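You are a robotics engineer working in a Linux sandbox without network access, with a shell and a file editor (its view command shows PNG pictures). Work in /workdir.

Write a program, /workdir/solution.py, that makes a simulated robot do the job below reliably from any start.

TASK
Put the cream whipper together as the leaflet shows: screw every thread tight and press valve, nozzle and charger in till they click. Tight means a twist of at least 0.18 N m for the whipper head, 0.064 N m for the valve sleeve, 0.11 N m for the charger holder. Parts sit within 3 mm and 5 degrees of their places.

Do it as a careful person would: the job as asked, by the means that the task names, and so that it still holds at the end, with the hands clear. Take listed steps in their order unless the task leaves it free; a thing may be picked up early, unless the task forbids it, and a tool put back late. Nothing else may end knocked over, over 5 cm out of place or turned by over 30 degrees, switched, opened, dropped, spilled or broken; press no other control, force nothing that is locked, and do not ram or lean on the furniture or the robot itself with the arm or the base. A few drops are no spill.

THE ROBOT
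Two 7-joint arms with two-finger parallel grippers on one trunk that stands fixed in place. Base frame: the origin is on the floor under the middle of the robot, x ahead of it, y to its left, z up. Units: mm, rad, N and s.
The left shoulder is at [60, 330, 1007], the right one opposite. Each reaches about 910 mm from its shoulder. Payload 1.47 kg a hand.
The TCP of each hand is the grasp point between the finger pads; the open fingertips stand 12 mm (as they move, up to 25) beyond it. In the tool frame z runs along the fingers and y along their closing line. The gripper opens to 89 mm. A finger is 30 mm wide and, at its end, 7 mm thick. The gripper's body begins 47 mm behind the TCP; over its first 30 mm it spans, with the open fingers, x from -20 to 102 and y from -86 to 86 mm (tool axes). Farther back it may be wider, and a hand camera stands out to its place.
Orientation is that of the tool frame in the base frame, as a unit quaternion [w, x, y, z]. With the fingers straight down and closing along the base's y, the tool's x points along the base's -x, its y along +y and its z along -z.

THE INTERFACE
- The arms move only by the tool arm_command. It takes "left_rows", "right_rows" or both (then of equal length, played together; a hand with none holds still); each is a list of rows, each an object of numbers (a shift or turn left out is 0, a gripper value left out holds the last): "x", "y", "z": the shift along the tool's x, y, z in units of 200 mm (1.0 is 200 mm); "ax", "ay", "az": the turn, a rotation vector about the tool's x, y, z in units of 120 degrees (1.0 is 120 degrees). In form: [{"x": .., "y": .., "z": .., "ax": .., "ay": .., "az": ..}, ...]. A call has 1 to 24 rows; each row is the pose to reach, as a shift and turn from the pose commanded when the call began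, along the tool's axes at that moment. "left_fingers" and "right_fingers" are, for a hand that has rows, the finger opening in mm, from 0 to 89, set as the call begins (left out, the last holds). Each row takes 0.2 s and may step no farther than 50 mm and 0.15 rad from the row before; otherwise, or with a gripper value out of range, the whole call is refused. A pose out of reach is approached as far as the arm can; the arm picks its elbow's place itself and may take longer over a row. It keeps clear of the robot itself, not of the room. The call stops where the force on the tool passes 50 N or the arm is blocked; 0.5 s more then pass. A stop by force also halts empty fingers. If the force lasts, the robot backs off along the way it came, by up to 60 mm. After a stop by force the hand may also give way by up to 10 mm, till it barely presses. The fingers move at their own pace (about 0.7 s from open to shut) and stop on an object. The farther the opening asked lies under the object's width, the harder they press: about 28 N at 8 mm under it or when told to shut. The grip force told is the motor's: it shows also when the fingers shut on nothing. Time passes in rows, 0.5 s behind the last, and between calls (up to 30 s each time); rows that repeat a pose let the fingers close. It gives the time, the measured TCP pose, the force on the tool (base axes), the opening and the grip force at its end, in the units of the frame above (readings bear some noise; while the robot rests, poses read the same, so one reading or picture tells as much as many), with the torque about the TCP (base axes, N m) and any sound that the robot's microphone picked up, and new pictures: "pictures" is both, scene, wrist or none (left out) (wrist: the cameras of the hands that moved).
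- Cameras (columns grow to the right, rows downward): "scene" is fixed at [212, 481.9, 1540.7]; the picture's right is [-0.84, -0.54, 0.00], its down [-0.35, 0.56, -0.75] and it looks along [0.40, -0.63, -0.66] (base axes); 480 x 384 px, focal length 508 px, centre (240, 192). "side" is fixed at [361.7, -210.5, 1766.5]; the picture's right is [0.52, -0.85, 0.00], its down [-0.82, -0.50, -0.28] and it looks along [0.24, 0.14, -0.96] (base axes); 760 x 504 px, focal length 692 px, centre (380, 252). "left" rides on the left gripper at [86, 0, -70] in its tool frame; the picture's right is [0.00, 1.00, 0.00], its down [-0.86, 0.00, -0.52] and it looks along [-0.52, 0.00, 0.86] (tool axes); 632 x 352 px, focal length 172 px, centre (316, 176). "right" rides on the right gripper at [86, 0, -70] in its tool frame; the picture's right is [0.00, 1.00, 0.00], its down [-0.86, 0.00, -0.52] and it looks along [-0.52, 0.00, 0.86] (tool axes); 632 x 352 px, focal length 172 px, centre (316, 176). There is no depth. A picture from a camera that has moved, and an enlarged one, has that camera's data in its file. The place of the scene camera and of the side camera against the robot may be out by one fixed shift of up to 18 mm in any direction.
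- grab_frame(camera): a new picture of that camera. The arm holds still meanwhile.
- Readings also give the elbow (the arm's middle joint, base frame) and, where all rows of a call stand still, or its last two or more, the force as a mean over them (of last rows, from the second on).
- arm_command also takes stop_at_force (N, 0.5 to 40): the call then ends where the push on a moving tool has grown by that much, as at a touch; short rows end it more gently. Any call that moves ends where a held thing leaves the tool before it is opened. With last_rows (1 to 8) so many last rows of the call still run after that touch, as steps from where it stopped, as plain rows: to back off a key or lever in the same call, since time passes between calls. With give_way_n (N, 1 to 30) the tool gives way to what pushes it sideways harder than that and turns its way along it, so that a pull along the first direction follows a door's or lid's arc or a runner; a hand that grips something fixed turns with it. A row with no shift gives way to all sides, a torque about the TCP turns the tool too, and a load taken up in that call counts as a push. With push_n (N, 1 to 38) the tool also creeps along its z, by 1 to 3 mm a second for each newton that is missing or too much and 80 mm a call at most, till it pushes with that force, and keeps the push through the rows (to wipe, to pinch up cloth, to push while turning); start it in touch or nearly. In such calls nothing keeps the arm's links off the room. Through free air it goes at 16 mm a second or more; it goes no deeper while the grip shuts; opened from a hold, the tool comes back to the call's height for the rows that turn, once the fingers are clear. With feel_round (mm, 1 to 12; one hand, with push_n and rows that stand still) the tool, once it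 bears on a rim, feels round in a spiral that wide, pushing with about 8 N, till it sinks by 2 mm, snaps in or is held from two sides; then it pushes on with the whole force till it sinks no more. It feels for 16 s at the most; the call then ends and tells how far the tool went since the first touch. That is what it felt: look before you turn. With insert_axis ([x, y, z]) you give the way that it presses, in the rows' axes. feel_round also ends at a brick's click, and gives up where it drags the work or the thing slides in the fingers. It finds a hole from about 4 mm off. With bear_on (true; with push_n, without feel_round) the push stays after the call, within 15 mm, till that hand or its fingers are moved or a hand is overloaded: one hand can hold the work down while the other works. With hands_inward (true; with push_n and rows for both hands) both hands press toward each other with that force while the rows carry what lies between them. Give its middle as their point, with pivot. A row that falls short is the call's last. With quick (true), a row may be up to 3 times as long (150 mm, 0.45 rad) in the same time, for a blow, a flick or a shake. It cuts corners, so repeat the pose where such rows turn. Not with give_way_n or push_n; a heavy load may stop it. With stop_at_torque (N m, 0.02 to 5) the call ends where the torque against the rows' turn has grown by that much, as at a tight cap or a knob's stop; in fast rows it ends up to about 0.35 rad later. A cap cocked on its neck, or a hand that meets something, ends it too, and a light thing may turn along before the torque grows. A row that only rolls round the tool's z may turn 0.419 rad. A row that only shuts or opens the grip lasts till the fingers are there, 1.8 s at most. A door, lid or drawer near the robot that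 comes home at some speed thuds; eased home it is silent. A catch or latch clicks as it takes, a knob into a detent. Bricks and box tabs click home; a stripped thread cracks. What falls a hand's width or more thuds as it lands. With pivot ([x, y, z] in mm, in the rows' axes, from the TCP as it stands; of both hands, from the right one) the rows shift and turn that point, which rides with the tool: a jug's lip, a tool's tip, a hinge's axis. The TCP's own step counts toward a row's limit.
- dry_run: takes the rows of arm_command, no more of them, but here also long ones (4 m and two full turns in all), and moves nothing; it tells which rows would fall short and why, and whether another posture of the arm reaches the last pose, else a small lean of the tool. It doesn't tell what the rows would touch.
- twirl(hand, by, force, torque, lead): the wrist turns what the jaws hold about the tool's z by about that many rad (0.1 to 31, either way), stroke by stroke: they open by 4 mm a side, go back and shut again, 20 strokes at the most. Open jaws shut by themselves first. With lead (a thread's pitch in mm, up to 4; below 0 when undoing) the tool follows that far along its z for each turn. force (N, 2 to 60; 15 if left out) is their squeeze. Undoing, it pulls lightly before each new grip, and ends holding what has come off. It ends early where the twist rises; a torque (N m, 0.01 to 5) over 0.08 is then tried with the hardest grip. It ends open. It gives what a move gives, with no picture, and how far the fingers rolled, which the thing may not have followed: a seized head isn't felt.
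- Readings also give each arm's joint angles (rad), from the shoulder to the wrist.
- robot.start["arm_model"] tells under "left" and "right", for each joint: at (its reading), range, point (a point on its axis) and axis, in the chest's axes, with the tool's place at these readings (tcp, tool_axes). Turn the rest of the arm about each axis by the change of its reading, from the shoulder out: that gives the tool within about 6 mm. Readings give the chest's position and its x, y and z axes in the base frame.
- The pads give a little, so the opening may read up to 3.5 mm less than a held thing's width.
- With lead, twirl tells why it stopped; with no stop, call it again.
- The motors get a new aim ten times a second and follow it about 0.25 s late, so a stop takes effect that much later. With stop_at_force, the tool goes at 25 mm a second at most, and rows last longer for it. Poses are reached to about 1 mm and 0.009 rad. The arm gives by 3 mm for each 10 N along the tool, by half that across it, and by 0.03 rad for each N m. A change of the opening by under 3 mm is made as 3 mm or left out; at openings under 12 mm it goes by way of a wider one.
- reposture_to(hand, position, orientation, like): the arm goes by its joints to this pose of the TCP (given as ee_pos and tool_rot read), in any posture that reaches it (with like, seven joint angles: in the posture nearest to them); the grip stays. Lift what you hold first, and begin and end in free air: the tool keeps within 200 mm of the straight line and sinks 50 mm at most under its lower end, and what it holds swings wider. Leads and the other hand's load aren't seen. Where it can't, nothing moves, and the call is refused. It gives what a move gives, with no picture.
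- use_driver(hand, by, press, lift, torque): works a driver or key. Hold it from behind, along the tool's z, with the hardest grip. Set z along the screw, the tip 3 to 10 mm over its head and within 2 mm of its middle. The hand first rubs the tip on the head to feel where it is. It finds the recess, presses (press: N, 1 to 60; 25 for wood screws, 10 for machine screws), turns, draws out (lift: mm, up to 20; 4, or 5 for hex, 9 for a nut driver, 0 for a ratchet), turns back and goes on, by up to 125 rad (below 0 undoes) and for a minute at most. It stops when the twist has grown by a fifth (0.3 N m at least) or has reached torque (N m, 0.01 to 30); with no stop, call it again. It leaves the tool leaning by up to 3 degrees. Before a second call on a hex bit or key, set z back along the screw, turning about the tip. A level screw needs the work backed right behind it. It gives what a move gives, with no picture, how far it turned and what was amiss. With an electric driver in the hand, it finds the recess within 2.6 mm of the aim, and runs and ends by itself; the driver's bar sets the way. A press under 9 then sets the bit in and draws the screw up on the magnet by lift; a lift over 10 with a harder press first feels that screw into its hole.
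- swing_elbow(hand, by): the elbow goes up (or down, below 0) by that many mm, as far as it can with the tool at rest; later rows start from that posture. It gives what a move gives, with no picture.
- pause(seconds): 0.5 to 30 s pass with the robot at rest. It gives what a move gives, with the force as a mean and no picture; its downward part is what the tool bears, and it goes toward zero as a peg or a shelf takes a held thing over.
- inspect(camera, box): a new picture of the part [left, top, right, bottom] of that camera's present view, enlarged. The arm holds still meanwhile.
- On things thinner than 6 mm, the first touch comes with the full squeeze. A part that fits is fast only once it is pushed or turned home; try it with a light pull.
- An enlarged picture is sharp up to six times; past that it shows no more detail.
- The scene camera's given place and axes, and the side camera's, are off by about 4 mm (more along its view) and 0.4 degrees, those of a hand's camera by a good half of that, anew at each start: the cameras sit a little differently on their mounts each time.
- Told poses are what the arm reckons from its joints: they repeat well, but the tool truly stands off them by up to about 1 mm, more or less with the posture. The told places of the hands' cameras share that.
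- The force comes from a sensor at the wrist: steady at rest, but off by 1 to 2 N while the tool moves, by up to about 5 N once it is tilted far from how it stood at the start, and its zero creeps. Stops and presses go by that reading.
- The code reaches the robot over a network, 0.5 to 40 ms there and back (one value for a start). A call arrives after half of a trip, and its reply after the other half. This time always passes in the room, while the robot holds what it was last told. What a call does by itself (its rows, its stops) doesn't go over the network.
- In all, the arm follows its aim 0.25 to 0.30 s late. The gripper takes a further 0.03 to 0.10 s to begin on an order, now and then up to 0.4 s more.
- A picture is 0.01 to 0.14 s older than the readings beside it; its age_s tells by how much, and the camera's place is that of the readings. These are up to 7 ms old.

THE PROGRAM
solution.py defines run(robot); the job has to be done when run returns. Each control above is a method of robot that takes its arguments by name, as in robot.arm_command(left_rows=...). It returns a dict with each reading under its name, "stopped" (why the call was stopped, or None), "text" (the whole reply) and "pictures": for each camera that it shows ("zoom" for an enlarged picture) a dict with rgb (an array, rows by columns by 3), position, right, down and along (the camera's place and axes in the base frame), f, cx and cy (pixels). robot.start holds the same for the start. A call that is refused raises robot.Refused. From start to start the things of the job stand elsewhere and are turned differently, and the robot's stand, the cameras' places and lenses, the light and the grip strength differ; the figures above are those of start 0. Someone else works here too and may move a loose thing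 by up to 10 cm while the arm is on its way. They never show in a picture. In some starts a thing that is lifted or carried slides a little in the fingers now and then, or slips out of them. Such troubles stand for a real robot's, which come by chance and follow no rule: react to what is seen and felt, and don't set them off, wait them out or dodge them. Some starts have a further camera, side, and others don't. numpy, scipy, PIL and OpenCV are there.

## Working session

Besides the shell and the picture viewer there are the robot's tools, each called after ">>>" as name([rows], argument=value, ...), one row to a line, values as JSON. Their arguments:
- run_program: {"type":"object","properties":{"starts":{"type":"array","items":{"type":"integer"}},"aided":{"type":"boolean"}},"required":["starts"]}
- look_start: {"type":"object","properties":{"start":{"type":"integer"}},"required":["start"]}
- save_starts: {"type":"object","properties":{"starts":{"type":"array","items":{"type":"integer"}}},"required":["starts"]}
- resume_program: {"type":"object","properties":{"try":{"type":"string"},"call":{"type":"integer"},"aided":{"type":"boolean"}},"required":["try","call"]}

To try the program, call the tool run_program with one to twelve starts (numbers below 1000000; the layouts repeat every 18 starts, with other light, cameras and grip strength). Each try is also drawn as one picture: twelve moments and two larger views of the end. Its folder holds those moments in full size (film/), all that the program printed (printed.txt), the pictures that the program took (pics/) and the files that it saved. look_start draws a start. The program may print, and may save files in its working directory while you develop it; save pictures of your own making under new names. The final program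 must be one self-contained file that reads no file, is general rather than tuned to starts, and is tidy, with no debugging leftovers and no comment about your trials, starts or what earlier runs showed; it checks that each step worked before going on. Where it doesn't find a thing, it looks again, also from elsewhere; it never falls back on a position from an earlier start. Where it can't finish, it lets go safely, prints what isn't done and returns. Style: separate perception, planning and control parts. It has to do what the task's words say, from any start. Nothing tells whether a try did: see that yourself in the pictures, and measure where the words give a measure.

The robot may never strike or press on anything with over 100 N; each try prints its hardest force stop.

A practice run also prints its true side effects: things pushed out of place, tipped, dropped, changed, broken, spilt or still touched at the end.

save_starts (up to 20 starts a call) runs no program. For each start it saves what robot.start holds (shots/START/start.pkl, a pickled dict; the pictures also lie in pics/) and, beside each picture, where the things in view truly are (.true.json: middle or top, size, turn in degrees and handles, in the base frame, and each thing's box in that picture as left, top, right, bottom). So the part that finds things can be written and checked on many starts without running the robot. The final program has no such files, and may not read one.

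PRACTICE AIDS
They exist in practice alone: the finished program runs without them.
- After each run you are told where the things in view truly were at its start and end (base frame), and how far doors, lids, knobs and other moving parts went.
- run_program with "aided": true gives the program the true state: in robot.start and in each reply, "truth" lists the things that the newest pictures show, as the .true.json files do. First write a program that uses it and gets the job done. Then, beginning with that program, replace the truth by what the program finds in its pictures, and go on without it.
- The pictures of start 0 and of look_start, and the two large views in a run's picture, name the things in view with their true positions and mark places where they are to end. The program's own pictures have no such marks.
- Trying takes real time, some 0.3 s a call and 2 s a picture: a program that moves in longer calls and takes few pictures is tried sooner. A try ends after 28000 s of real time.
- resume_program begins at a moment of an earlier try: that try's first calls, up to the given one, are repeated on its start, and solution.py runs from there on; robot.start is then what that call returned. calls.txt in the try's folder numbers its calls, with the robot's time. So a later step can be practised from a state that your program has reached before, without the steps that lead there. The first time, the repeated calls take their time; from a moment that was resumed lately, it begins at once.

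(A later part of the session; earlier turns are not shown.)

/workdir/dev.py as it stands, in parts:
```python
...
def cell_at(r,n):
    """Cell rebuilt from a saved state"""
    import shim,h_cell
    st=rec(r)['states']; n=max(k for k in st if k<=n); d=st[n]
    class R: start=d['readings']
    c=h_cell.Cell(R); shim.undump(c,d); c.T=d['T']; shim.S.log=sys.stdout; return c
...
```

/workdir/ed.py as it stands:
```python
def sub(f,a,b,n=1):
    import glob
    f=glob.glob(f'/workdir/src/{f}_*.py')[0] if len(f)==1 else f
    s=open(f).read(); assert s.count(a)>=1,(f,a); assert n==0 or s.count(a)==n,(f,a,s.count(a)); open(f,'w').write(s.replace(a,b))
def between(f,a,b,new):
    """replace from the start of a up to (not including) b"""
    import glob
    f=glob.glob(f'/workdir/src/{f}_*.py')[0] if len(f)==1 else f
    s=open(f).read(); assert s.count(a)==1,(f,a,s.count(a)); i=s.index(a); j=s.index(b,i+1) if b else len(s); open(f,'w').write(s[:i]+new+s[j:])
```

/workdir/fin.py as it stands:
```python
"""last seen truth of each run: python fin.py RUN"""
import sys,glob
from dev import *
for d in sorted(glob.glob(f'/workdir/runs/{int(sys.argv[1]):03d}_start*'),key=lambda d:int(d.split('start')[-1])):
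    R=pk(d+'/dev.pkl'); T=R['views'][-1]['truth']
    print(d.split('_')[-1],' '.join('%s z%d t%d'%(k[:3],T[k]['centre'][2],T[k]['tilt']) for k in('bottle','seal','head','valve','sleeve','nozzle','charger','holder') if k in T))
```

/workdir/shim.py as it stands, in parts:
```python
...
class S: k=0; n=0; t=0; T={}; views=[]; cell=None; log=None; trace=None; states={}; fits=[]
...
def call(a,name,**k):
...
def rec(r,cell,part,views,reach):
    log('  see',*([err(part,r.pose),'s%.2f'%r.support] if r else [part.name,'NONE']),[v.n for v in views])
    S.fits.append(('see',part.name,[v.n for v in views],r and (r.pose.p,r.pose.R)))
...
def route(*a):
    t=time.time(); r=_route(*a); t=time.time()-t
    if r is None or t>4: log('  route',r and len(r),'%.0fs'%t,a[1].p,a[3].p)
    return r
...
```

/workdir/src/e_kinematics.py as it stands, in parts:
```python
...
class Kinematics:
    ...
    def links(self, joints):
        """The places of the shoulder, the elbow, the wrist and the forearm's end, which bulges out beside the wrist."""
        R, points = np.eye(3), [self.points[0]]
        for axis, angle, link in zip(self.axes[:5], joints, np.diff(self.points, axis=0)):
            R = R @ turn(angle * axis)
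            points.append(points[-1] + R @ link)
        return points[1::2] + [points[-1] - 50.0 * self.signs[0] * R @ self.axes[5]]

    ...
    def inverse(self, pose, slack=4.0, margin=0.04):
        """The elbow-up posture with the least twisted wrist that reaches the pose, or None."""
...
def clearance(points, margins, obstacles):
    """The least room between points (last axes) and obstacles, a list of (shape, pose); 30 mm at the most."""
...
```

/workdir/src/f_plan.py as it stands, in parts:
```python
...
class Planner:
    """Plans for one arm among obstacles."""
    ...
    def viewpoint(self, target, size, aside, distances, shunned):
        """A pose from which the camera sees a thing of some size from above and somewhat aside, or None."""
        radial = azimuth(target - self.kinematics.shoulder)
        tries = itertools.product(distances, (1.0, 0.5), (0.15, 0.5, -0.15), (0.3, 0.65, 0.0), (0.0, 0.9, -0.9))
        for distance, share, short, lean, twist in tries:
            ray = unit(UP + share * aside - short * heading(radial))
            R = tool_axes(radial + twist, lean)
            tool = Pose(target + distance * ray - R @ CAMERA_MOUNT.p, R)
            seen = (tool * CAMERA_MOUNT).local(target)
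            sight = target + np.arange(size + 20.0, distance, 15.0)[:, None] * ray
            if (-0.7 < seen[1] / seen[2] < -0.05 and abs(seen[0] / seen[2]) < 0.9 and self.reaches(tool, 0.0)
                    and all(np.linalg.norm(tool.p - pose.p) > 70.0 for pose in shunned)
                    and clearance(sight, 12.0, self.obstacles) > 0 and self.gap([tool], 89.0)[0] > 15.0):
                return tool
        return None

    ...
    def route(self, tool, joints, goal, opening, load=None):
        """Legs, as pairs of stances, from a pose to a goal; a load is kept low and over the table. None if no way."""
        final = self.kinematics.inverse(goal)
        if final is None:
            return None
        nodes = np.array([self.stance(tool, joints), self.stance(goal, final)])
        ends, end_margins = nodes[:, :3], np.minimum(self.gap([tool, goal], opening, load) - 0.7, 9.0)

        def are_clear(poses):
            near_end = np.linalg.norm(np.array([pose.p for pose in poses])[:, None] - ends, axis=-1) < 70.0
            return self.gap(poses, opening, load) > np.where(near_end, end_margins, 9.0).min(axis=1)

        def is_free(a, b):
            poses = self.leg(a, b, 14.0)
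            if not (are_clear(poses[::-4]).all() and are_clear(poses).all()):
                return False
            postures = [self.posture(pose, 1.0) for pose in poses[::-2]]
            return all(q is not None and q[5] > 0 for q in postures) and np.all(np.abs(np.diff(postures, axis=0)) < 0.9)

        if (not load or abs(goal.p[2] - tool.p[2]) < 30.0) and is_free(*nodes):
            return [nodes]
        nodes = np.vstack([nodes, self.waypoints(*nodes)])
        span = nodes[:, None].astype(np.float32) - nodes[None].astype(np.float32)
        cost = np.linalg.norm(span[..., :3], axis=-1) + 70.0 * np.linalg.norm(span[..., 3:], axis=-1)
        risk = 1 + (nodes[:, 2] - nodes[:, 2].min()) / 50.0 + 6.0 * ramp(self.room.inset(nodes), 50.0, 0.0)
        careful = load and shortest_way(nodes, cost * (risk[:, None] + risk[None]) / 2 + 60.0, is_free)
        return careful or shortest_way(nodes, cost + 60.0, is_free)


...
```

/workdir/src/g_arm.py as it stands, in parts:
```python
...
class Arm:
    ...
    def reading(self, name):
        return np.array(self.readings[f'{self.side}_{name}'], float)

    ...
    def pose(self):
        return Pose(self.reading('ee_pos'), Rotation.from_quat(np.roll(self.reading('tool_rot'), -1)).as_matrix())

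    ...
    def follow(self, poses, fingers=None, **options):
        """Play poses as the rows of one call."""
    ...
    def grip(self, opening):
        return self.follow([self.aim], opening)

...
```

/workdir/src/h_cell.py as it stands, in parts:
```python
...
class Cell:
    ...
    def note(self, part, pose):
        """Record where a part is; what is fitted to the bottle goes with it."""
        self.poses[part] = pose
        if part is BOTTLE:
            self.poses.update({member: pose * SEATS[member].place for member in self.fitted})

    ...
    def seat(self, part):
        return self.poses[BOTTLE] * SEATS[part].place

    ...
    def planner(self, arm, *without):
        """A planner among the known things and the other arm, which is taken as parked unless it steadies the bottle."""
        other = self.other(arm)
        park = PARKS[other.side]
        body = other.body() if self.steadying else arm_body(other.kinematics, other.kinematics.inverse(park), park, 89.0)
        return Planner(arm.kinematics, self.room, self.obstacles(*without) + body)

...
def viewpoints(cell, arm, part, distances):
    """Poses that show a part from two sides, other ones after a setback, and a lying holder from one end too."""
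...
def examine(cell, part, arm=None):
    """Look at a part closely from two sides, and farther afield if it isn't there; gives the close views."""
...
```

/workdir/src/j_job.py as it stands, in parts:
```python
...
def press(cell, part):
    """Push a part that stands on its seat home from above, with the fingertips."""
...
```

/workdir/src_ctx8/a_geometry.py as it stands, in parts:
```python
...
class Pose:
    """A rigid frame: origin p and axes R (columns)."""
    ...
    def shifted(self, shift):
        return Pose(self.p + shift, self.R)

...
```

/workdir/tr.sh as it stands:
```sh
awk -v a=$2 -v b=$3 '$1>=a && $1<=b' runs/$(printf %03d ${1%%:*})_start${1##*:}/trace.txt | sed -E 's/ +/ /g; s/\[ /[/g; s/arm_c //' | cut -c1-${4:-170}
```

```bash
cd /workdir; python lg.py 45 62 485 640 | grep -v "whipper s\|route" | cut -c1-150
```

```text
== 045_start62
485  see charger at [ 580.5 -120.7 789. ] tilt90 az-9 ERR[-0.5 0.3 -0. ] t90 s1.03 [483, 485]
485 PICK right charger cost1.8 open31 lean9
489  confirm charger at [ 580.2 -120.5 789. ] tilt90 az-9 ERR[-0.8 0.5 -0. ] t90
493  holds w17.9 f24.7
494  STOP stopped in row 9 (right hand): the held thing left the tool ['travel', 'put_on', 'fit_next']
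495 >> Setback: stopped in row 9 (right hand): the held thing left the tool.
503  see charger at [ 657.7 -216.8 789. ] tilt90 az-17 ERR[-0.3 1.2 -0. ] t90 s0.99 [499, 503]
515  see charger at [ 657.9 -217.1 789. ] tilt90 az-17 ERR[-0.1 0.9 -0. ] t90 s1.00 [513, 515]
515 PICK right charger cost4.9 open23 lean17
519  confirm charger at [ 657.6 -217.3 789. ] tilt90 az-17 ERR[-0.4 0.7 -0. ] t90
523  holds w17.9 f25.5
523 PUT [ 677.5 -150. 789. ]
531  see charger at [ 676.1 -150.8 789. ] tilt90 az0 ERR[-0.9 1.2 0. ] t90 s0.96 [529, 531]
531 STEADY
535  see bottle at [ 629.2 -290.2 847.5] tilt0 az-98 ERR[ 1.2 -0.2 0.5] t0 s0.77 [533, 535]
542  steady w62.1 f27.8 [ 628.8 -289.8 780. ]
544 >> Setback: there is no free way for the hand.
549  see charger at [ 676.8 -151.5 789. ] tilt90 az0 ERR[-0.2 0.5 -0. ] t90 s0.96 [546, 549]
549 PICK right charger cost0.0 open31 lean0
553  confirm charger at [ 676.8 -151.5 789. ] tilt90 az0 ERR[-0.2 0.5 -0. ] t90
557  holds w17.6 f23.8
561  inhand s0.74 charger at [ 615.7 -394.3 987.9] tilt0 az83 ERR[-0.3 -0.3 -0.1] t1 moved [-0.2 -0.1 0.7] 0.1deg 561
564  heard snap in ['push', 'lower', 'put_on']
564  lower True off [-0.6 -0.2 -0.6]
573  see charger at [ 625.9 -305.1 962.9] tilt0 az-97 ERR[-1.1 -0.1 -1.1] t2 s0.76 [571, 573]
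573 >> The charger is fitted.
574 >> Setback: the hand fell short of its goal.
575  STOP stopped in row 5 (right hand): the held thing left the tool ['go', 'get_clear', 'recover']
584  see holder at [ 719.6 -264.4 793.4] tilt90 az1 ERR[ 0.6 1.6 -0.6] t90 s0.86 [578, 580, 584]
584 PICK right holder cost0.0 open40 lean0
587  confirm holder at [ 719.4 -264.7 793.4] tilt90 az1 ERR[ 0.4 1.3 -0.6] t90
591  holds w26.4 f23.3
595  inhand s0.60 holder at [ 614.4 -393.6 1050. ] tilt0 az82 ERR[ 0.4 1.4 -0. ] t0 moved [-0.7 0.1 -0.3] 0.1deg 595
598  lower True off [0.1 0.6 5.4]
607  see holder at [ 627.7 -305.6 971.6] tilt3 az-98 ERR[ 0.7 -1.6 -0.4] t0 s1.01 [604, 607]
607 SCREW holder
```

```bash
cd /workdir; grep -l "see charger.*961.4\] tilt8" runs/04[345]_start*/log.txt; for r in 41 42 43 44; do python fin.py $r | sed 's/bot.*noz/noz/' | tr '\n' ';'; done; echo; cat resume_solution.py; sed -n 106,150p shim.py; python lg.py 45 62 440 484 | grep -v "whipper s\|route" | cut -c1-150; python - <<'EOF'
from dev import *
r='045_start62'; last=None
for e in rec(r)['views']:
    t=e['truth'].get('nozzle')
    if e['n']>440 and t and (t['centre'],t['tilt'])!=last: last=(t['centre'],t['tilt']); print(e['n'],t['centre'],t['tilt'],t['n'],end='; ')
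EOF
```

```text
runs/044_start44/log.txt
start18 noz z974 t1 cha z964 t1 hol z966 t0;start19 noz z974 t0 cha z964 t1 hol z966 t0;start20 noz z974 t1 cha z964 t1 hol z966 t0;start21 noz z974 t1 cha z964 t1 hol z966 t0;start22 noz z974 t1 cha z964 t1 hol z966 t0;start23 noz z798 t90 cha z789 t90 hol z804 t90;start24 noz z974 t1 cha z964 t0 hol z966 t0;start25 noz z788 t99 cha z789 t90 hol z794 t90;start26 noz z798 t99 cha z789 t90 hol z794 t90;start27 noz z974 t0 cha z964 t1 hol z966 t0;start31 noz z974 t0 cha z964 t1 hol z966 t1;start32 noz z974 t0 cha z964 t1 hol z966 t0;start36 noz z788 t90 cha z799 t90 hol z794 t90;start37 noz z798 t90 cha z789 t90 hol z794 t90;start38 noz z798 t90 cha z789 t90 hol z793 t90;start39 noz z788 t90 cha z789 t90 hol z794 t90;start40 noz z798 t90 cha z799 t90 hol z14 t90;start41 noz z974 t0 cha z964 t1 hol z966 t0;start42 noz z974 t2 cha z964 t1 hol z966 t0;start43 noz z788 t99 cha z789 t90 hol z794 t90;start44 noz z975 t3 cha z964 t1 hol z966 t0;start45 noz z974 t1 cha z963 t0 hol z966 t0;start46 noz z8 t90 cha z789 t90 hol z793 t90;start47 noz z974 t1 cha z963 t0 hol z966 t0;start48 noz z974 t1 cha z964 t1 hol z966 t0;start49 noz z974 t1 cha z964 t1 hol z966 t0;start50 noz z788 t90 cha z789 t90 hol z794 t90;start51 noz z798 t90 cha z799 t90 hol z794 t90;start52 noz z974 t1 cha z963 t0 hol z966 t0;start53 noz z974 t1 cha z964 t1 hol z966 t0;start54 noz z974 t1 cha z964 t1 hol z966 t0;start55 noz z798 t90 cha z789 t90 hol z794 t90;
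import sys; sys.path.insert(0,"/workdir")
import shim
def run(robot):
    t=robot.start['t']
    R={688.5:('036_start14',436,4),0:None}
    import pickle
    for r,n,steps in (('036_start14',436,4),('036_start9',334,6)):
        d=pickle.load(open(f'/workdir/runs/{r}/dev.pkl','rb'))['states'][n]
        if abs(d['readings']['t']-t)<0.5: return shim.run(robot,(r,n),steps)
def run(robot,resume=None,steps=None):
    S.log,S.trace=open('log.txt','w'),open('trace.txt','w'); C=H.Cell; t0=time.time()
    def mk(robot):
        if resume:
            d=pickle.load(open(f'/workdir/runs/{resume[0]}/dev.pkl','rb'))['states'][resume[1]]
            class R: start=dict(d['readings'],**{k:v for k,v in robot.start.items() if k!='pictures'}); __getattr__=lambda s,k:getattr(robot,k)
            c=C(R()); undump(c,d); S.n=resume[1]
        else: c=C(robot)
        S.cell=c; return c
    J.Cell=mk
    if steps:
        f=J.advance; k=[0]
        def w(c):
            k[0]+=1
            if k[0]>steps: S.states[S.n]=dump(c); log('-'); raise KeyboardInterrupt
            f(c)
        J.advance=w
    try: J.run(robot)
    except KeyboardInterrupt: pass
    except Exception: log('CRASH',traceback.format_exc()); print(traceback.format_exc()[-600:])
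    log('END real %.0fs cpu %.0fs'%(time.time()-t0,time.process_time()))
    pickle.dump(dict(states=S.states,views=S.views,fits=S.fits),open('dev.pkl','wb'))
def fault(name,lean,height,times=1,skip=0):
    """dev: instead of fitting a part, tip it over above a free place and let it fall"""
    f=J.put_on; left=[times]
    def w(c):
        a=c.right; part=a.load.part
        if part.name!=name or not left[0]: return f(c)
        left[0]-=1
        for rest in resting_places(part,np.array([c.room.front+150,-380.,780]),c.room,c.board,c.obstacles()+crowding(c.site))[::7]:
            for b in (0.,.5,-.5,1.):
                R=tool_axes(b,np.radians(lean)); t=Pose(rest.p+height*UP-R@a.load.held(part.middle),R); pl=c.planner(a)
                if pl.reaches(t,0.) and pl.gap([t],89.,a.load)[0]>3 and pl.route(a.aim,a.joints,t,a.opening,a.load):
                    log('FAULT',t.p); c.travel(a,t); a.grip(85.); a.call('pause',seconds=2.); raise Setback('injected drop')
        log('no fault pose'); return f(c)
    J.put_on=w
def capsize(names):
    """dev: before the bottle is steadied/moved, turn parts over gently by 'righting' them the wrong way"""
    f=J.lay_out; todo=list(names)
    def w(c):
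        if not todo or c.site is None: return f(c)
        part=NAMES[todo[0]]
        if part not in c.examined: examine(c,part); return
        if part is not BOTTLE and (np.linalg.norm(c.poses[BOTTLE].p-c.site.place)>12): return f(c)
        todo.pop(0); a=c.right; views=examine(c,part,a); true=c.poses[part]
== 045_start62
447  stroke True 93 97 100 180
454  see sleeve at [ 630.5 -274.2 946.2] tilt4 az-137 ERR[-0.5 0.8 0.2] t0 s0.99 [452, 454]
454 >> The sleeve is fitted.
458  see nozzle at [ 677.6 -129.7 788.6] tilt99 az44 ERR[-0.4 0.3 0.6] t99 s1.06 [456, 458]
458 PICK right nozzle cost0.4 open31 lean1
462  confirm nozzle at [ 677.8 -129.6 788.6] tilt99 az44 ERR[-0.2 0.4 0.6] t99
466  holds w16.8 f23.8
470  inhand s0.58 nozzle at [ 620.4 -362.8 997.2] tilt0 az39 ERR[ 0.4 3.2 -0.8] t1 moved [-1.1 0.1 -0.4] 0.0deg 470
473  heard snap in ['push', 'lower', 'put_on']
473  lower True off [ 0.8 1.5 -1.4]
481  see nozzle at [ 630.4 -274.8 974.4] tilt3 az39 ERR[0.4 0.2 0.4] t2 s1.00 [478, 481]
481 >> The nozzle is fitted.
452 [678.0, -130.0, 788.0] 99 452; 469 [620.0, -366.0, 998.0] 2 469; 470 [620.0, -366.0, 998.0] 1 470; 478 [630.0, -275.0, 974.0] 2 478; 499 [631.0, -275.0, 974.0] 2 499; 503 [630.0, -275.0, 974.0] 2 503; 544 [632.0, -274.0, 974.0] 2 544; 546 [631.0, -274.0, 974.0] 2 546; 578 [632.0, -275.0, 975.0] 7 578; 594 [631.0, -275.0, 975.0] 7 594; 595 [632.0, -275.0, 975.0] 7 595; 604 [631.0, -275.0, 975.0] 6 604; 674 [631.0, -276.0, 975.0] 5 674; 
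```

```bash
cd /workdir; ./tr.sh 45:62 562 578 200; python - <<'EOF'
from dev import *
r='045_start62'; last=None
for e in rec(r)['views']:
    t=e['truth'].get('nozzle')
    if 545<e['n']<580: print(e['n'],t['centre'],t['tilt'],t['n'],end='; ')
EOF
python lg.py 44 44 525 545 | cut -c1-150;  ./tr.sh 44:44 531 537 200
```

```text
562 991.1 r go<put_on<fit_next p[625.2 -322.1 983.5] b82 l90 dq0.83 F[0.3 0.1 -0.2] Tz0.080 w17.6/24.5 
563 993.3 r touch<lower<put_on p[624.8 -322. 976. ] b82 l90 dq0.83 F[0.2 0.4 0.3] Tz0.080 w17.6/24.1 the force on the tool changed by as much as was asked 
564 996.7 r push<lower<put_on p[624.7 -322.6 967.9] b83 l91 dq0.82 F[0.1 0.1 1.2] Tz0.030 w17.6/24.2 it sank and bears again, or is held from two sides snap [[-0.5, -0.7, -6.5]]
565 997.7 r grip<let_go<put_on p[624.6 -322.6 967.9] b83 l91 dq0.82 F[0. 0.2 -0.1] Tz0.030 w29.6/0.1 
566 999.1 r go<let_go<put_on p[619.4 -366.8 966.8] b83 l91 dq0.79 F[0.2 0.4 -0.1] Tz0.050 w29.6/0.0 
567 1004.5 r travel<examine<fit_next p[539.2 -352.8 1023.6] b-22 l13 dq0.73 F[0.5 -0.2 -0.6] Tz0.040 w29.6/0.1 
568 1006.4 r travel<examine<fit_next p[519.5 -348.4 1037.4] b-49 l17 dq1.04 F[0.6 0.7 0. ] Tz0.000 w29.6/0.0 
569 1007.4 r swing straighten<travel<examine p[519.1 -348.8 1037.8] b-49 l17 dq0.87 F[0.4 -0.4 0.2] Tz0.040 w29.6/0.1 
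570 1009.2 r repos reposture<straighten<travel p[519. -349. 1037.6] b-49 l17 dq0.02 F[0.5 -0.3 0. ] Tz0.030 w29.6/0.1 
572 1011.8 r travel<examine<fit_next p[586. -213.2 1048.2] b2 l17 dq0.05 F[0.4 -0.1 0.3] Tz0.030 w29.6/0.1 
574 1015.6 r travel<examine<fit_next p[643.7 -280.2 1006.9] b60 l18 dq0.01 F[-4.2 4.3 11.2] Tz0.030 w31.7/11.4 
575 1016.9 r go<get_clear<recover p[641.5 -287.9 1027.7] b60 l17 dq0.01 F[0.2 0.3 -0.1] Tz0.020 w30.1/0.1 the held thing left the tool 
576 1018.5 r go<get_clear<recover p[639.8 -286.5 1056. ] b60 l17 dq0.01 F[0.4 -0.4 -0.1] Tz0.050 w30.1/0.0 
577 1022.6 r travel<examine<fit_next p[630.1 -189.1 998.7] b-43 l17 dq0.10 F[0.5 -0.4 -0.1] Tz0.010 w30.1/0.1 
546 [631.0, -274.0, 974.0] 2 546; 549 [631.0, -274.0, 974.0] 2 549; 553 [631.0, -274.0, 974.0] 2 553; 560 [631.0, -274.0, 974.0] 2 560; 561 [631.0, -274.0, 974.0] 2 561; 571 [631.0, -274.0, 974.0] 2 571; 573 [631.0, -274.0, 974.0] 2 573; 578 [632.0, -275.0, 975.0] 7 578; == 044_start44
526  holds w18.0 f24.1
526  route 4 10s [ 585.4 -118.1 834. ] [ 611.1 -412.9 993.8]
529  whipper s0.43 head at [ 635.6 -290.3 919.9] tilt0 az-97 ERR[-0.4 0.7 -0.1] t0 dyaw1
530  inhand s0.77 charger at [ 613.6 -390.9 988.1] tilt0 az91 ERR[0.6 2.1 0.1] t0 moved [-0.2 -0. 1. ] 0.0deg 530
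533  heard snap in ['push', 'lower', 'put_on']
533  lower True off [-0.3 0.1 -1.4]
542  see charger at [ 623.9 -296.9 961.4] tilt8 az-97 ERR[-1.1 3.1 -3.6] t9 s0.87 [539, 542]
542  whipper s0.61 head at [ 634.6 -288.9 919.9] tilt0 az-97 ERR[-1.4 2.1 -0.1] t0 dyaw1
542 >> The charger is fitted.
531 890.8 r go<put_on<fit_next p[622.8 -325.8 984.4] b83 l85 dq1.44 F[0.1 0.6 -0.3] Tz0.010 w18.0/24.2 
532 893.0 r touch<lower<put_on p[622.2 -325.3 976.6] b84 l85 dq1.43 F[0.6 1.5 0.6] Tz0.000 w18.0/23.2 the force on the tool changed by as much as was asked 
533 896.1 r push<lower<put_on p[622.1 -325.6 968.7] b84 l87 dq1.42 F[0.2 0.9 0.9] Tz0.000 w18.0/23.7 it sank and bears again, or is held from two sides snap [[-0.4, -0.3, -6.8]]
534 897.0 r grip<let_go<put_on p[622.1 -325.6 968.7] b84 l86 dq1.42 F[0.3 0.6 0.2] Tz0.030 w29.6/0.0 
535 898.4 r go<let_go<put_on p[617. -370.1 971.3] b84 l86 dq1.41 F[0.1 0.8 0.1] Tz0.000 w29.6/0.1 
536 903.1 r travel<examine<fit_next p[543.4 -410.9 1042.5] b2 l17 dq2.25 F[0.1 0.8 0.1] Tz-0.020 w29.6/0.0 
537 904.2 r swing straighten<travel<examine p[543. -410.8 1042.8] b2 l17 dq2.50 F[0.2 0.6 0.4] Tz-0.020 w29.6/0.1 
```

```bash
cd /workdir; cat > t11.py <<'EOF'
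from dev import *
from j_job import *
import shim,io
r='045_start62'; c=cell_at(r,573); shim.S.log=io.StringIO(); a=c.right; c.setbacks=2
print(a.aim.p,a.opening,{p.name:q.p for p,q in c.poses.items()})
for goal in viewpoints(c,a,HOLDER,(200.0, 245.0, 300.0, 370.0, 450.0))[:1]:
    P=c.planner(a); legs=P.route(a.aim,a.joints,goal,a.opening); print(np.array(legs))
    poses=[]
    for leg in legs: poses+=Planner.leg(*leg,45.); poses.append(poses[-1])
    for p in poses:
        q=a.kinematics.inverse(p,0); L=a.kinematics.links(q); Ll=c.left.kinematics.links(c.left.joints)
        print(p.p,P.gap([p],a.opening),q,np.min(np.linalg.norm(np.linspace(L[1],L[2],9)[:,None]-np.linspace(Ll[1],Ll[2],9),axis=-1)))
EOF
python t11.py; grep -n "^574" runs/045_start62/trace.txt | cut -c1-400
```

```text
[ 585.9 -213.9 1048.5] 29.6 {'bottle': array([ 628.8, -289.1,  780. ]), 'holder': array([ 682. , -235.8,  793.4]), 'seal': array([ 628.8, -289.1,  908. ]), 'head': array([ 628.8, -289.1,  900. ]), 'valve': array([ 631. , -273.2,  930. ]), 'sleeve': array([ 631. , -273.2,  928. ]), 'nozzle': array([ 631. , -273.2,  956. ]), 'charger': array([ 626.6, -303.9,  932. ])}
[[[ 585.9 -213.9 1048.5    0.    -0.3    0.     0. ]
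  [ 643.8 -283.8  998.4    0.3   -0.2    0.     1. ]]]
[ 591.7 -220.9 1043.5] [30.] [ 0.2 -0.   0.   1.9 -0.   0.9  0.1] 355.5796819152183
[ 597.5 -227.9 1038.4] [30.] [ 0.2  0.   0.   1.9  0.   0.9 -0.1] 357.7507294330834
[ 603.3 -234.9 1033.4] [25.2] [ 0.2  0.   0.   1.9  0.1  1.  -0.2] 360.40350426910396
[ 609.1 -241.9 1028.4] [15.1] [ 0.1  0.1  0.   1.9  0.1  1.  -0.4] 363.3995469827822
[ 614.9 -248.9 1023.4] [5.4] [ 0.1  0.1  0.   1.8  0.1  1.  -0.5] 365.58488347297765
[ 620.6 -255.8 1018.4] [-0.4] [ 0.1  0.1  0.   1.8  0.2  1.  -0.6] 368.02686083067437
[ 626.4 -262.8 1013.4] [-2.5] [ 0.1  0.2  0.   1.8  0.2  1.  -0.8] 369.73683403815244
[ 632.2 -269.8 1008.4] [6.1] [ 0.   0.2  0.   1.8  0.2  1.  -0.9] 371.86707379690904
[ 638.  -276.8 1003.4] [-0.7] [ 0.   0.2  0.   1.7  0.3  1.  -1. ] 374.4211112919856
[ 643.8 -283.8  998.4] [-6.8] [-0.   0.3 -0.   1.7  0.3  1.1 -1.2] 376.0367041931704
[ 643.8 -283.8  998.4] [-6.8] [-0.   0.3 -0.   1.7  0.3  1.1 -1.2] 376.0367041931704
435:574 1015.6 r arm_c travel<examine<fit_next p[ 643.7 -280.2 1006.9] b60 l18 dq0.01 F[-4.2  4.3 11.2] Tz0.030 w31.7/11.4   
```

```bash
cd /workdir; cat > e6.py <<'EOF'
from ed import *
sub('f',"and clearance(sight, 12.0, self.obstacles) > 0 and self.gap([tool], 89.0)[0] > 15.0):","and clearance(sight, 12.0, self.obstacles) > 0\n                    and all(self.gap([tool], opening)[0] > 15.0 for opening in (89.0, 45.0, 0.0))):")
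sub('f','''        final = self.kinematics.inverse(goal)
        if final is None:
            return None''','''        final = self.kinematics.inverse(goal)
        if final is None or self.gap([goal], opening, load)[0] < -2.0:
            return None''')
EOF
python e6.py; sed -n 1,19p shim.py; cat > solution.py <<'EOF'
import sys; sys.path[:0]=['/workdir']
import shim
from shim import *
def run(robot):
    def act(c):
        c.fitted.remove(CHARGER); c.fast.discard(CHARGER)
        J.press(c,CHARGER); J.examine(c,CHARGER,c.right)
        J.press(c,CHARGER); J.examine(c,CHARGER,c.right)
        raise KeyboardInterrupt
    J.advance=act
    shim.run(robot,('045_start58',447))
EOF
```

```text
"""Dev wrapper: logs, truth comparison, state saving, resume."""
import sys,time,pickle,os,traceback,copy
sys.path[:0]=['/workdir','/workdir/src']
import j_job as J,h_cell as H,i_handle as I,g_arm as G,d_find as D,f_plan as F
from j_job import *
np.set_printoptions(precision=1,suppress=True,linewidth=200)
NAMES={p.name:p for p in PARTS}
class S: k=0; n=0; t=0; T={}; views=[]; cell=None; log=None; trace=None; states={}; fits=[]
def log(*a): print('%5.0f #%d'%(S.t,S.n),*a,file=S.log,flush=True)
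def patch(n,f):
    for m in (D,F,G,H,I,J):
        if hasattr(m,n): setattr(m,n,f)
_call=G.Arm.call
def call(a,name,**k):
    who=[]; f=sys._getframe(1)
    while f and len(who)<3:
        if f.f_code.co_name not in('follow','play','move','<listcomp>','call','picture','w','<lambda>'): who.append(f.f_code.co_name)
        f=f.f_back
    try: r=_call(a,name,**k)
```

>>> resume_program(try="045_start58", call=447, aided=true)

```text
start 58: the program ran to its end; ended at 767 s after 16 calls; force stops 1, the hardest at 50 N; side effects: whip bottle is still touched; picture: runs/046_start58/film.png
truly, at the start (base frame, mm): whipper bottle middle [620.0, -285.0, 847.0], turned -76.0 degrees; red seal middle [636.0, -163.0, 785.0], turned 90.0 degrees; whipper head middle [479.0, -123.0, 807.0], turned -8.0 degrees; blue valve middle [704.0, -163.0, 787.0], turned 74.0 degrees; valve sleeve middle [580.0, 22.0, 801.0], turned -10.0 degrees; star nozzle middle [510.0, 118.0, 788.0], turned 118.0 degrees; cream charger middle [541.0, -10.0, 799.0], turned 0.0 degrees; charger holder middle [487.0, -225.0, 794.0], turned -142.0 degrees
truly, at the end (base frame, mm): whipper bottle middle [531.0, -367.0, 848.0], turned -123.0 degrees; red seal middle [532.0, -367.0, 913.0], turned 68.0 degrees; whipper head middle [540.0, -369.0, 920.0], turned -102.0 degrees; blue valve middle [535.0, -351.0, 941.0], turned -89.0 degrees; valve sleeve middle [535.0, -351.0, 946.0], turned -100.0 degrees; star nozzle middle [535.0, -350.0, 974.0], turned 17.0 degrees; cream charger middle [669.0, -39.0, 789.0], turned 172.0 degrees; charger holder middle [608.0, -259.0, 794.0], turned -90.0 degrees; leaflet middle [852.0, -250.0, 913.0], turned -90.0 degrees; whipper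 parts board middle [572.0, -16.0, 794.0], turned -91.0 degrees; teaspoon middle [842.0, -576.0, 834.0], turned -75.0 degrees; small black cup middle [848.0, -605.0, 808.0], turned -90.0 degrees; kitchen scale tare button middle [754.0, 15.0, 799.0], slid to -0.0 (shut 0.0, open 2.0)
truly, parts that move: freezer door turns from 0 (shut) to 112 (open) degrees: 0 at the start, 0 to 0 on the way, 0 at the end; kitchen scale tare button slides from 0 (shut) to 2 (open) mm: -0 at the start, -0 to -0 on the way, -0 at the end; blender speed dial turns from 0 (shut) to 135 (open) degrees: 0 at the start, 0 to 0 on the way, 0 at the end
Traceback (most recent call last):
  File "/workdir/shim.py", line 123, in run
    try: J.run(robot)
         ~~~~~^^^^^^^
  File "/workdir/src/j_job.py", line 316, in run
    advance(cell)
    ~~~~~~~^^^^^^
  File "solution.py", line 6, in act
    c.fitted.remove(CHARGER); c.fast.discard(CHARGER)
    ~~~~~~~~~~~~~~~^^^^^^^^^
ValueError: list.remove(x): x not in list
```

```bash
cd /workdir; cat runs/046_start58/log.txt | head -20 | cut -c1-150; cut -c1-200 runs/046_start58/trace.txt
```

```text
    0 #447 PRESS charger
  759 #458   see charger NONE [455, 458]
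  767 #463   see charger NONE [460, 463]
  767 #463 >> Setback: the charger is not where it was.
  767 #463 CRASH Traceback (most recent call last):
  File "/workdir/shim.py", line 123, in run
    try: J.run(robot)
         ~~~~~^^^^^^^
  File "/workdir/src/j_job.py", line 316, in run
    advance(cell)
    ~~~~~~~^^^^^^
  File "solution.py", line 6, in act
    c.fitted.remove(CHARGER); c.fast.discard(CHARGER)
    ~~~~~~~~~~~~~~~^^^^^^^^^
ValueError: list.remove(x): x not in list

  767 #463 END real 36s cpu 5s
448 744.1 r arm_c grip<spread<hover p[ 422.4 -276.9 1039.2] b-7 l17 dq0.01 F[0.2 0.4 0. ] Tz-0.040 w0.0/20.1   
449 745.6 r arm_c travel<hover<press p[ 528.1 -383.4 1048.6] b-4 l0 dq0.23 F[ 0.2 -0.2 -0.7] Tz-0.020 w0.0/20.0   
450 749.2 r arm_c touch<press<act p[ 528.8 -383.4 1018.5] b-4 l0 dq0.23 F[-0.1  0.  -0.1] Tz-0.020 w0.0/20.0   
451 752.2 r arm_c press<act<run p[ 529.8 -384.   964.5] b-4 l0 dq0.23 F[-6.2 -0.9 17.4] Tz0.010 w0.0/22.0   
452 753.4 r arm_c go<press<act p[ 528.4 -383.1  983.4] b-4 l0 dq0.22 F[-0.1 -0.1  0. ] Tz-0.020 w0.0/20.3   
453 754.9 r arm_c travel<examine<act p[ 429.7 -474.4 1043. ] b-7 l17 dq0.39 F[0.2 0.1 0.1] Tz-0.030 w0.0/19.9   
454 756.1 r repos reposture<straighten<travel p[ 431.  -474.6 1042.7] b-7 l17 dq0.01 F[ 0.   0.3 -0.2] Tz-0.040 w0.0/20.3   
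456 757.8 r arm_c travel<examine<act p[ 453.8 -271.6 1042.5] b-7 l17 dq0.46 F[ 0.3 -0.1  0. ] Tz-0.020 w0.0/20.1   
457 759.2 r repos reposture<straighten<travel p[ 453.7 -272.  1042.6] b-7 l17 dq0.01 F[ 0.   0.  -0.1] Tz-0.020 w0.0/19.6   
459 762.1 r arm_c travel<examine<act p[ 446.4 -219.7 1127.2] b-7 l17 dq0.15 F[ 0.  -0.4  0.3] Tz-0.010 w0.0/20.2   
461 764.4 r arm_c travel<examine<act p[ 412.1 -524.8 1127.9] b-6 l17 dq0.65 F[0.4 0.5 0.7] Tz-0.050 w0.0/19.8   
462 766.7 r repos reposture<straighten<travel p[ 411.2 -523.9 1128.1] b-7 l17 dq0.00 F[0.4 0.2 0.4] Tz-0.040 w0.0/19.8   
```

```bash
cd /workdir; grep -n "snap" runs/044_start44/log.txt | cut -c1-100; for r in runs/04[1-5]_start*; do echo -n "$(grep -c 'heard.*snap' $r/log.txt)"; done; echo; grep -h "heard" runs/04[1-5]_start*/log.txt | sed 's/.*heard //' | sed 's/ in \[.\([a-z_]*\).*/ \1/' | sort | uniq -c | sort -rn | head -12
cat > xs.py <<'EOF'
"""experiment helpers on top of the shim"""
import shim
from shim import *
def peek(c,name,tag=''):
    a=c.right; r=a.call('grab_frame',camera='right'); t=S.T[name]
    print(tag,name,t['centre'],'t',t['tilt'],t['foot_top_z'],'fresh' if t['n']==S.n else 'OLD','tcp',a.pose.p,'F',a.reading('force'),'T',(100*a.reading('ft_torque')).round(),'w%.1f'%a.opening,a.sounds); a.sounds.clear()
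def go(robot,resume,act):
    def w(c):
        c.right.aim=c.right.pose; c.left.aim=c.left.pose
        try: act(c)
        except Setback as e: print('SETBACK',e)
        raise KeyboardInterrupt
    J.advance=w; shim.run(robot,resume)
EOF
cat > solution.py <<'EOF'
import sys; sys.path[:0]=['/workdir']
from xs import *
def act(c):
    a=c.right; peek(c,'charger','after push')
    for i in range(4):
        a.follow([a.aim.shifted(1.0*UP)]*3); peek(c,'charger','up')
    a.follow([a.aim]*8,push_n=14.,insert_axis=(-UP@a.aim.R).tolist()); peek(c,'charger','pushed')
    for i in range(3):
        a.follow([a.aim.shifted(1.0*UP)]*3); peek(c,'charger','up')
    a.grip(30.); peek(c,'charger','open')
def run(robot): go(robot,('045_start58',419),act)
EOF
```

```text
139:  653 #396   heard snap in ['push', 'lower', 'put_on']
169:  837 #504   heard snap in ['push', 'lower', 'put_on']
183:  896 #533   heard snap in ['push', 'lower', 'put_on']
33333131033300000330330333113330333433333333
     96 snap push
      7 thud grip
      4 thud travel
      2 thud, thud, thud travel
      2 thud, thud fit_next
      2 snap square
      1 thud, thud, thud, thud travel
      1 thud go
      1 pop go
```

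>>> resume_program(try="045_start58", call=438, aided=true)

```text
start 58: the program ran to its end; ended at 739 s after 19 calls; force stops 1, the hardest at 50 N; side effects: whip bottle is still touched; picture: runs/047_start58/film.png
truly, at the start (base frame, mm): whipper bottle middle [620.0, -285.0, 847.0], turned -76.0 degrees; red seal middle [636.0, -163.0, 785.0], turned 90.0 degrees; whipper head middle [479.0, -123.0, 807.0], turned -8.0 degrees; blue valve middle [704.0, -163.0, 787.0], turned 74.0 degrees; valve sleeve middle [580.0, 22.0, 801.0], turned -10.0 degrees; star nozzle middle [510.0, 118.0, 788.0], turned 118.0 degrees; cream charger middle [541.0, -10.0, 799.0], turned 0.0 degrees; charger holder middle [487.0, -225.0, 794.0], turned -142.0 degrees
truly, at the end (base frame, mm): whipper bottle middle [532.0, -368.0, 847.0], turned -120.0 degrees; red seal middle [532.0, -368.0, 913.0], turned 70.0 degrees; whipper head middle [540.0, -370.0, 920.0], turned -99.0 degrees; blue valve middle [534.0, -352.0, 941.0], turned -87.0 degrees; valve sleeve middle [534.0, -352.0, 946.0], turned -97.0 degrees; star nozzle middle [534.0, -353.0, 974.0], turned 18.0 degrees; cream charger middle [529.0, -384.0, 964.0], turned -111.0 degrees; charger holder middle [608.0, -259.0, 794.0], turned -90.0 degrees; leaflet middle [852.0, -250.0, 913.0], turned -90.0 degrees; whipper parts board middle [572.0, -16.0, 794.0], turned -91.0 degrees; teaspoon middle [842.0, -576.0, 834.0], turned -75.0 degrees; small black cup middle [848.0, -605.0, 808.0], turned -90.0 degrees; kitchen scale tare button middle [754.0, 15.0, 799.0], slid to -0.0 (shut 0.0, open 2.0)
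truly, parts that move: freezer door turns from 0 (shut) to 112 (open) degrees: 0 at the start, 0 to 0 on the way, 0 at the end; kitchen scale tare button slides from 0 (shut) to 2 (open) mm: -0 at the start, -0 to -0 on the way, -0 at the end; blender speed dial turns from 0 (shut) to 135 (open) degrees: 0 at the start, 0 to 0 on the way, 0 at the end
after push charger [529.0, -384.0, 964.0] t 3 [931.0, 997.0] fresh tcp [ 526.3 -401.   966.9] F [-0.4 -1.   0.4] T [ 5. -1. -4.] w17.7 []
up charger [529.0, -384.0, 964.0] t 3 [931.0, 997.0] fresh tcp [ 526.3 -400.9  966.9] F [ 0.4 -1.1 -4.1] T [ 1. -3. -4.] w17.7 []
up charger [529.0, -384.0, 964.0] t 3 [931.0, 997.0] fresh tcp [ 526.1 -401.1  967.5] F [ 0.4 -1.1 -6.1] T [ 1. -3. -1.] w17.7 []
up charger [529.0, -384.0, 965.0] t 3 [932.0, 998.0] fresh tcp [ 526.4 -401.   968.6] F [ 0.4 -0.9 -5.7] T [-5. -1.  0.] w17.7 []
up charger [529.0, -384.0, 966.0] t 3 [933.0, 999.0] fresh tcp [ 526.2 -400.8  969.5] F [ 0.  -1.1 -6.1] T [ 0. -2. -6.] w17.7 []
pushed charger [529.0, -384.0, 964.0] t 3 [931.0, 997.0] fresh tcp [ 526.  -401.1  966.5] F [-2.7 -3.  14.5] T [22.  1. -6.] w17.7 []
up charger [529.0, -384.0, 964.0] t 3 [931.0, 997.0] fresh tcp [ 526.1 -401.   966.6] F [-1.9 -2.7 10.7] T [18.  1. -2.] w17.7 []
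up charger [529.0, -384.0, 964.0] t 3 [931.0, 997.0] fresh tcp [ 526.1 -401.   966.6] F [-2.  -2.5  8.7] T [16.  0. -6.] w17.7 []
up charger [529.0, -384.0, 964.0] t 3 [931.0, 997.0] fresh tcp [ 526.1 -401.   966.6] F [-1.6 -2.2  8.7] T [15.  0. -3.] w17.7 []
open charger [529.0, -384.0, 964.0] t 3 [931.0, 997.0] fresh tcp [ 526.1 -400.9  966.7] F [ 0.2 -0.9 -0.6] T [ 7. -4. -5.] w30.4 []
```

```bash
cd /workdir; cat > solution.py <<'EOF'
import sys; sys.path[:0]=['/workdir']
from xs import *
def act(c):
    a=c.right; call=G.Arm.call; k=[0]
    def w(arm,name,**kw):
        r=call(arm,name,**kw)
        if name!='inspect':
            call(arm,'grab_frame',camera='scene'); t=S.T['charger']; k[0]+=1
            print(name,t['centre'],t['tilt'],t['n']==S.n,'tcp',a.pose.p.round(),'q',a.joints,'elbow',a.reading('elbow').round(),a.sounds)
        return r
    G.Arm.call=w
    print(a.joints,a.kinematics.inverse(a.pose))
    c.note(CHARGER,c.seat(CHARGER)); a.grip(30.); a.go(a.aim*Pose([0,0,-APPROACH]),12.)
    J.examine(c,CHARGER,a)
def run(robot): go(robot,('045_start58',419),act)
EOF
```

```text
(no output)
```

>>> resume_program(try="045_start58", call=438, aided=true)

```text
start 58: the program ran to its end; ended at 743 s after 16 calls; force stops 0; side effects: whip bottle is still touched; picture: runs/048_start58/film.png
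truly, at the start (base frame, mm): whipper bottle middle [620.0, -285.0, 847.0], turned -76.0 degrees; red seal middle [636.0, -163.0, 785.0], turned 90.0 degrees; whipper head middle [479.0, -123.0, 807.0], turned -8.0 degrees; blue valve middle [704.0, -163.0, 787.0], turned 74.0 degrees; valve sleeve middle [580.0, 22.0, 801.0], turned -10.0 degrees; star nozzle middle [510.0, 118.0, 788.0], turned 118.0 degrees; cream charger middle [541.0, -10.0, 799.0], turned 0.0 degrees; charger holder middle [487.0, -225.0, 794.0], turned -142.0 degrees
truly, at the end (base frame, mm): whipper bottle middle [532.0, -368.0, 848.0], turned -121.0 degrees; whipper head middle [540.0, -369.0, 920.0], turned -99.0 degrees; valve sleeve middle [534.0, -352.0, 946.0], turned -98.0 degrees; star nozzle middle [534.0, -353.0, 974.0], turned 18.0 degrees; cream charger middle [529.0, -383.0, 964.0], turned -111.0 degrees; charger holder middle [608.0, -259.0, 794.0], turned -90.0 degrees; leaflet middle [852.0, -250.0, 913.0], turned -90.0 degrees; whipper parts board middle [572.0, -16.0, 794.0], turned -91.0 degrees; teaspoon middle [842.0, -576.0, 834.0], turned -75.0 degrees; small black cup middle [848.0, -605.0, 808.0], turned -90.0 degrees; kitchen scale tare button middle [754.0, 15.0, 799.0], slid to -0.0 (shut 0.0, open 2.0)
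truly, parts that move: kitchen scale tare button slides from 0 (shut) to 2 (open) mm: -0 at the start, -0 to -0 on the way, -0 at the end
[-1.7  1.2  1.3  1.9  0.4  1.2 -1.9] [-0.7  0.6 -0.   1.9  1.2  1.9 -2.5]
arm_command [529.0, -384.0, 964.0] 2 True tcp [ 526. -401.  967.] q [-1.7  1.2  1.3  1.9  0.4  1.2 -1.9] elbow [  77. -616. 1088.] []
arm_command [529.0, -384.0, 964.0] 2 True tcp [ 518. -445.  965.] q [-1.7  1.3  1.3  1.8  0.3  1.4 -1.9] elbow [  73. -618. 1082.] []
arm_command [529.0, -384.0, 964.0] 2 True tcp [ 432. -474. 1042.] q [-2.7  0.7  2.5  2.4 -0.4  1.   0.1] elbow [ -62. -423. 1262.] []
swing_elbow [529.0, -384.0, 964.0] 2 True tcp [ 431. -474. 1043.] q [-3.   0.6  2.7  2.4 -0.2  1.  -0.1] elbow [ -54. -374. 1279.] []
reposture_to [529.0, -384.0, 964.0] 2 True tcp [ 431. -474. 1043.] q [-0.4 -0.5  0.   2.4  0.1  1.  -0.4] elbow [ -25. -292. 1290.] []
arm_command [529.0, -383.0, 964.0] 2 True tcp [ 455. -271. 1043.] q [-0.3 -0.5  0.4  2.4  0.2  1.   0.1] elbow [ -39. -282. 1283.] []
reposture_to [529.0, -383.0, 964.0] 2 True tcp [ 455. -271. 1042.] q [ 0.2 -0.5  0.   2.4 -0.1  1.   0.3] elbow [ -32. -347. 1290.] []
```

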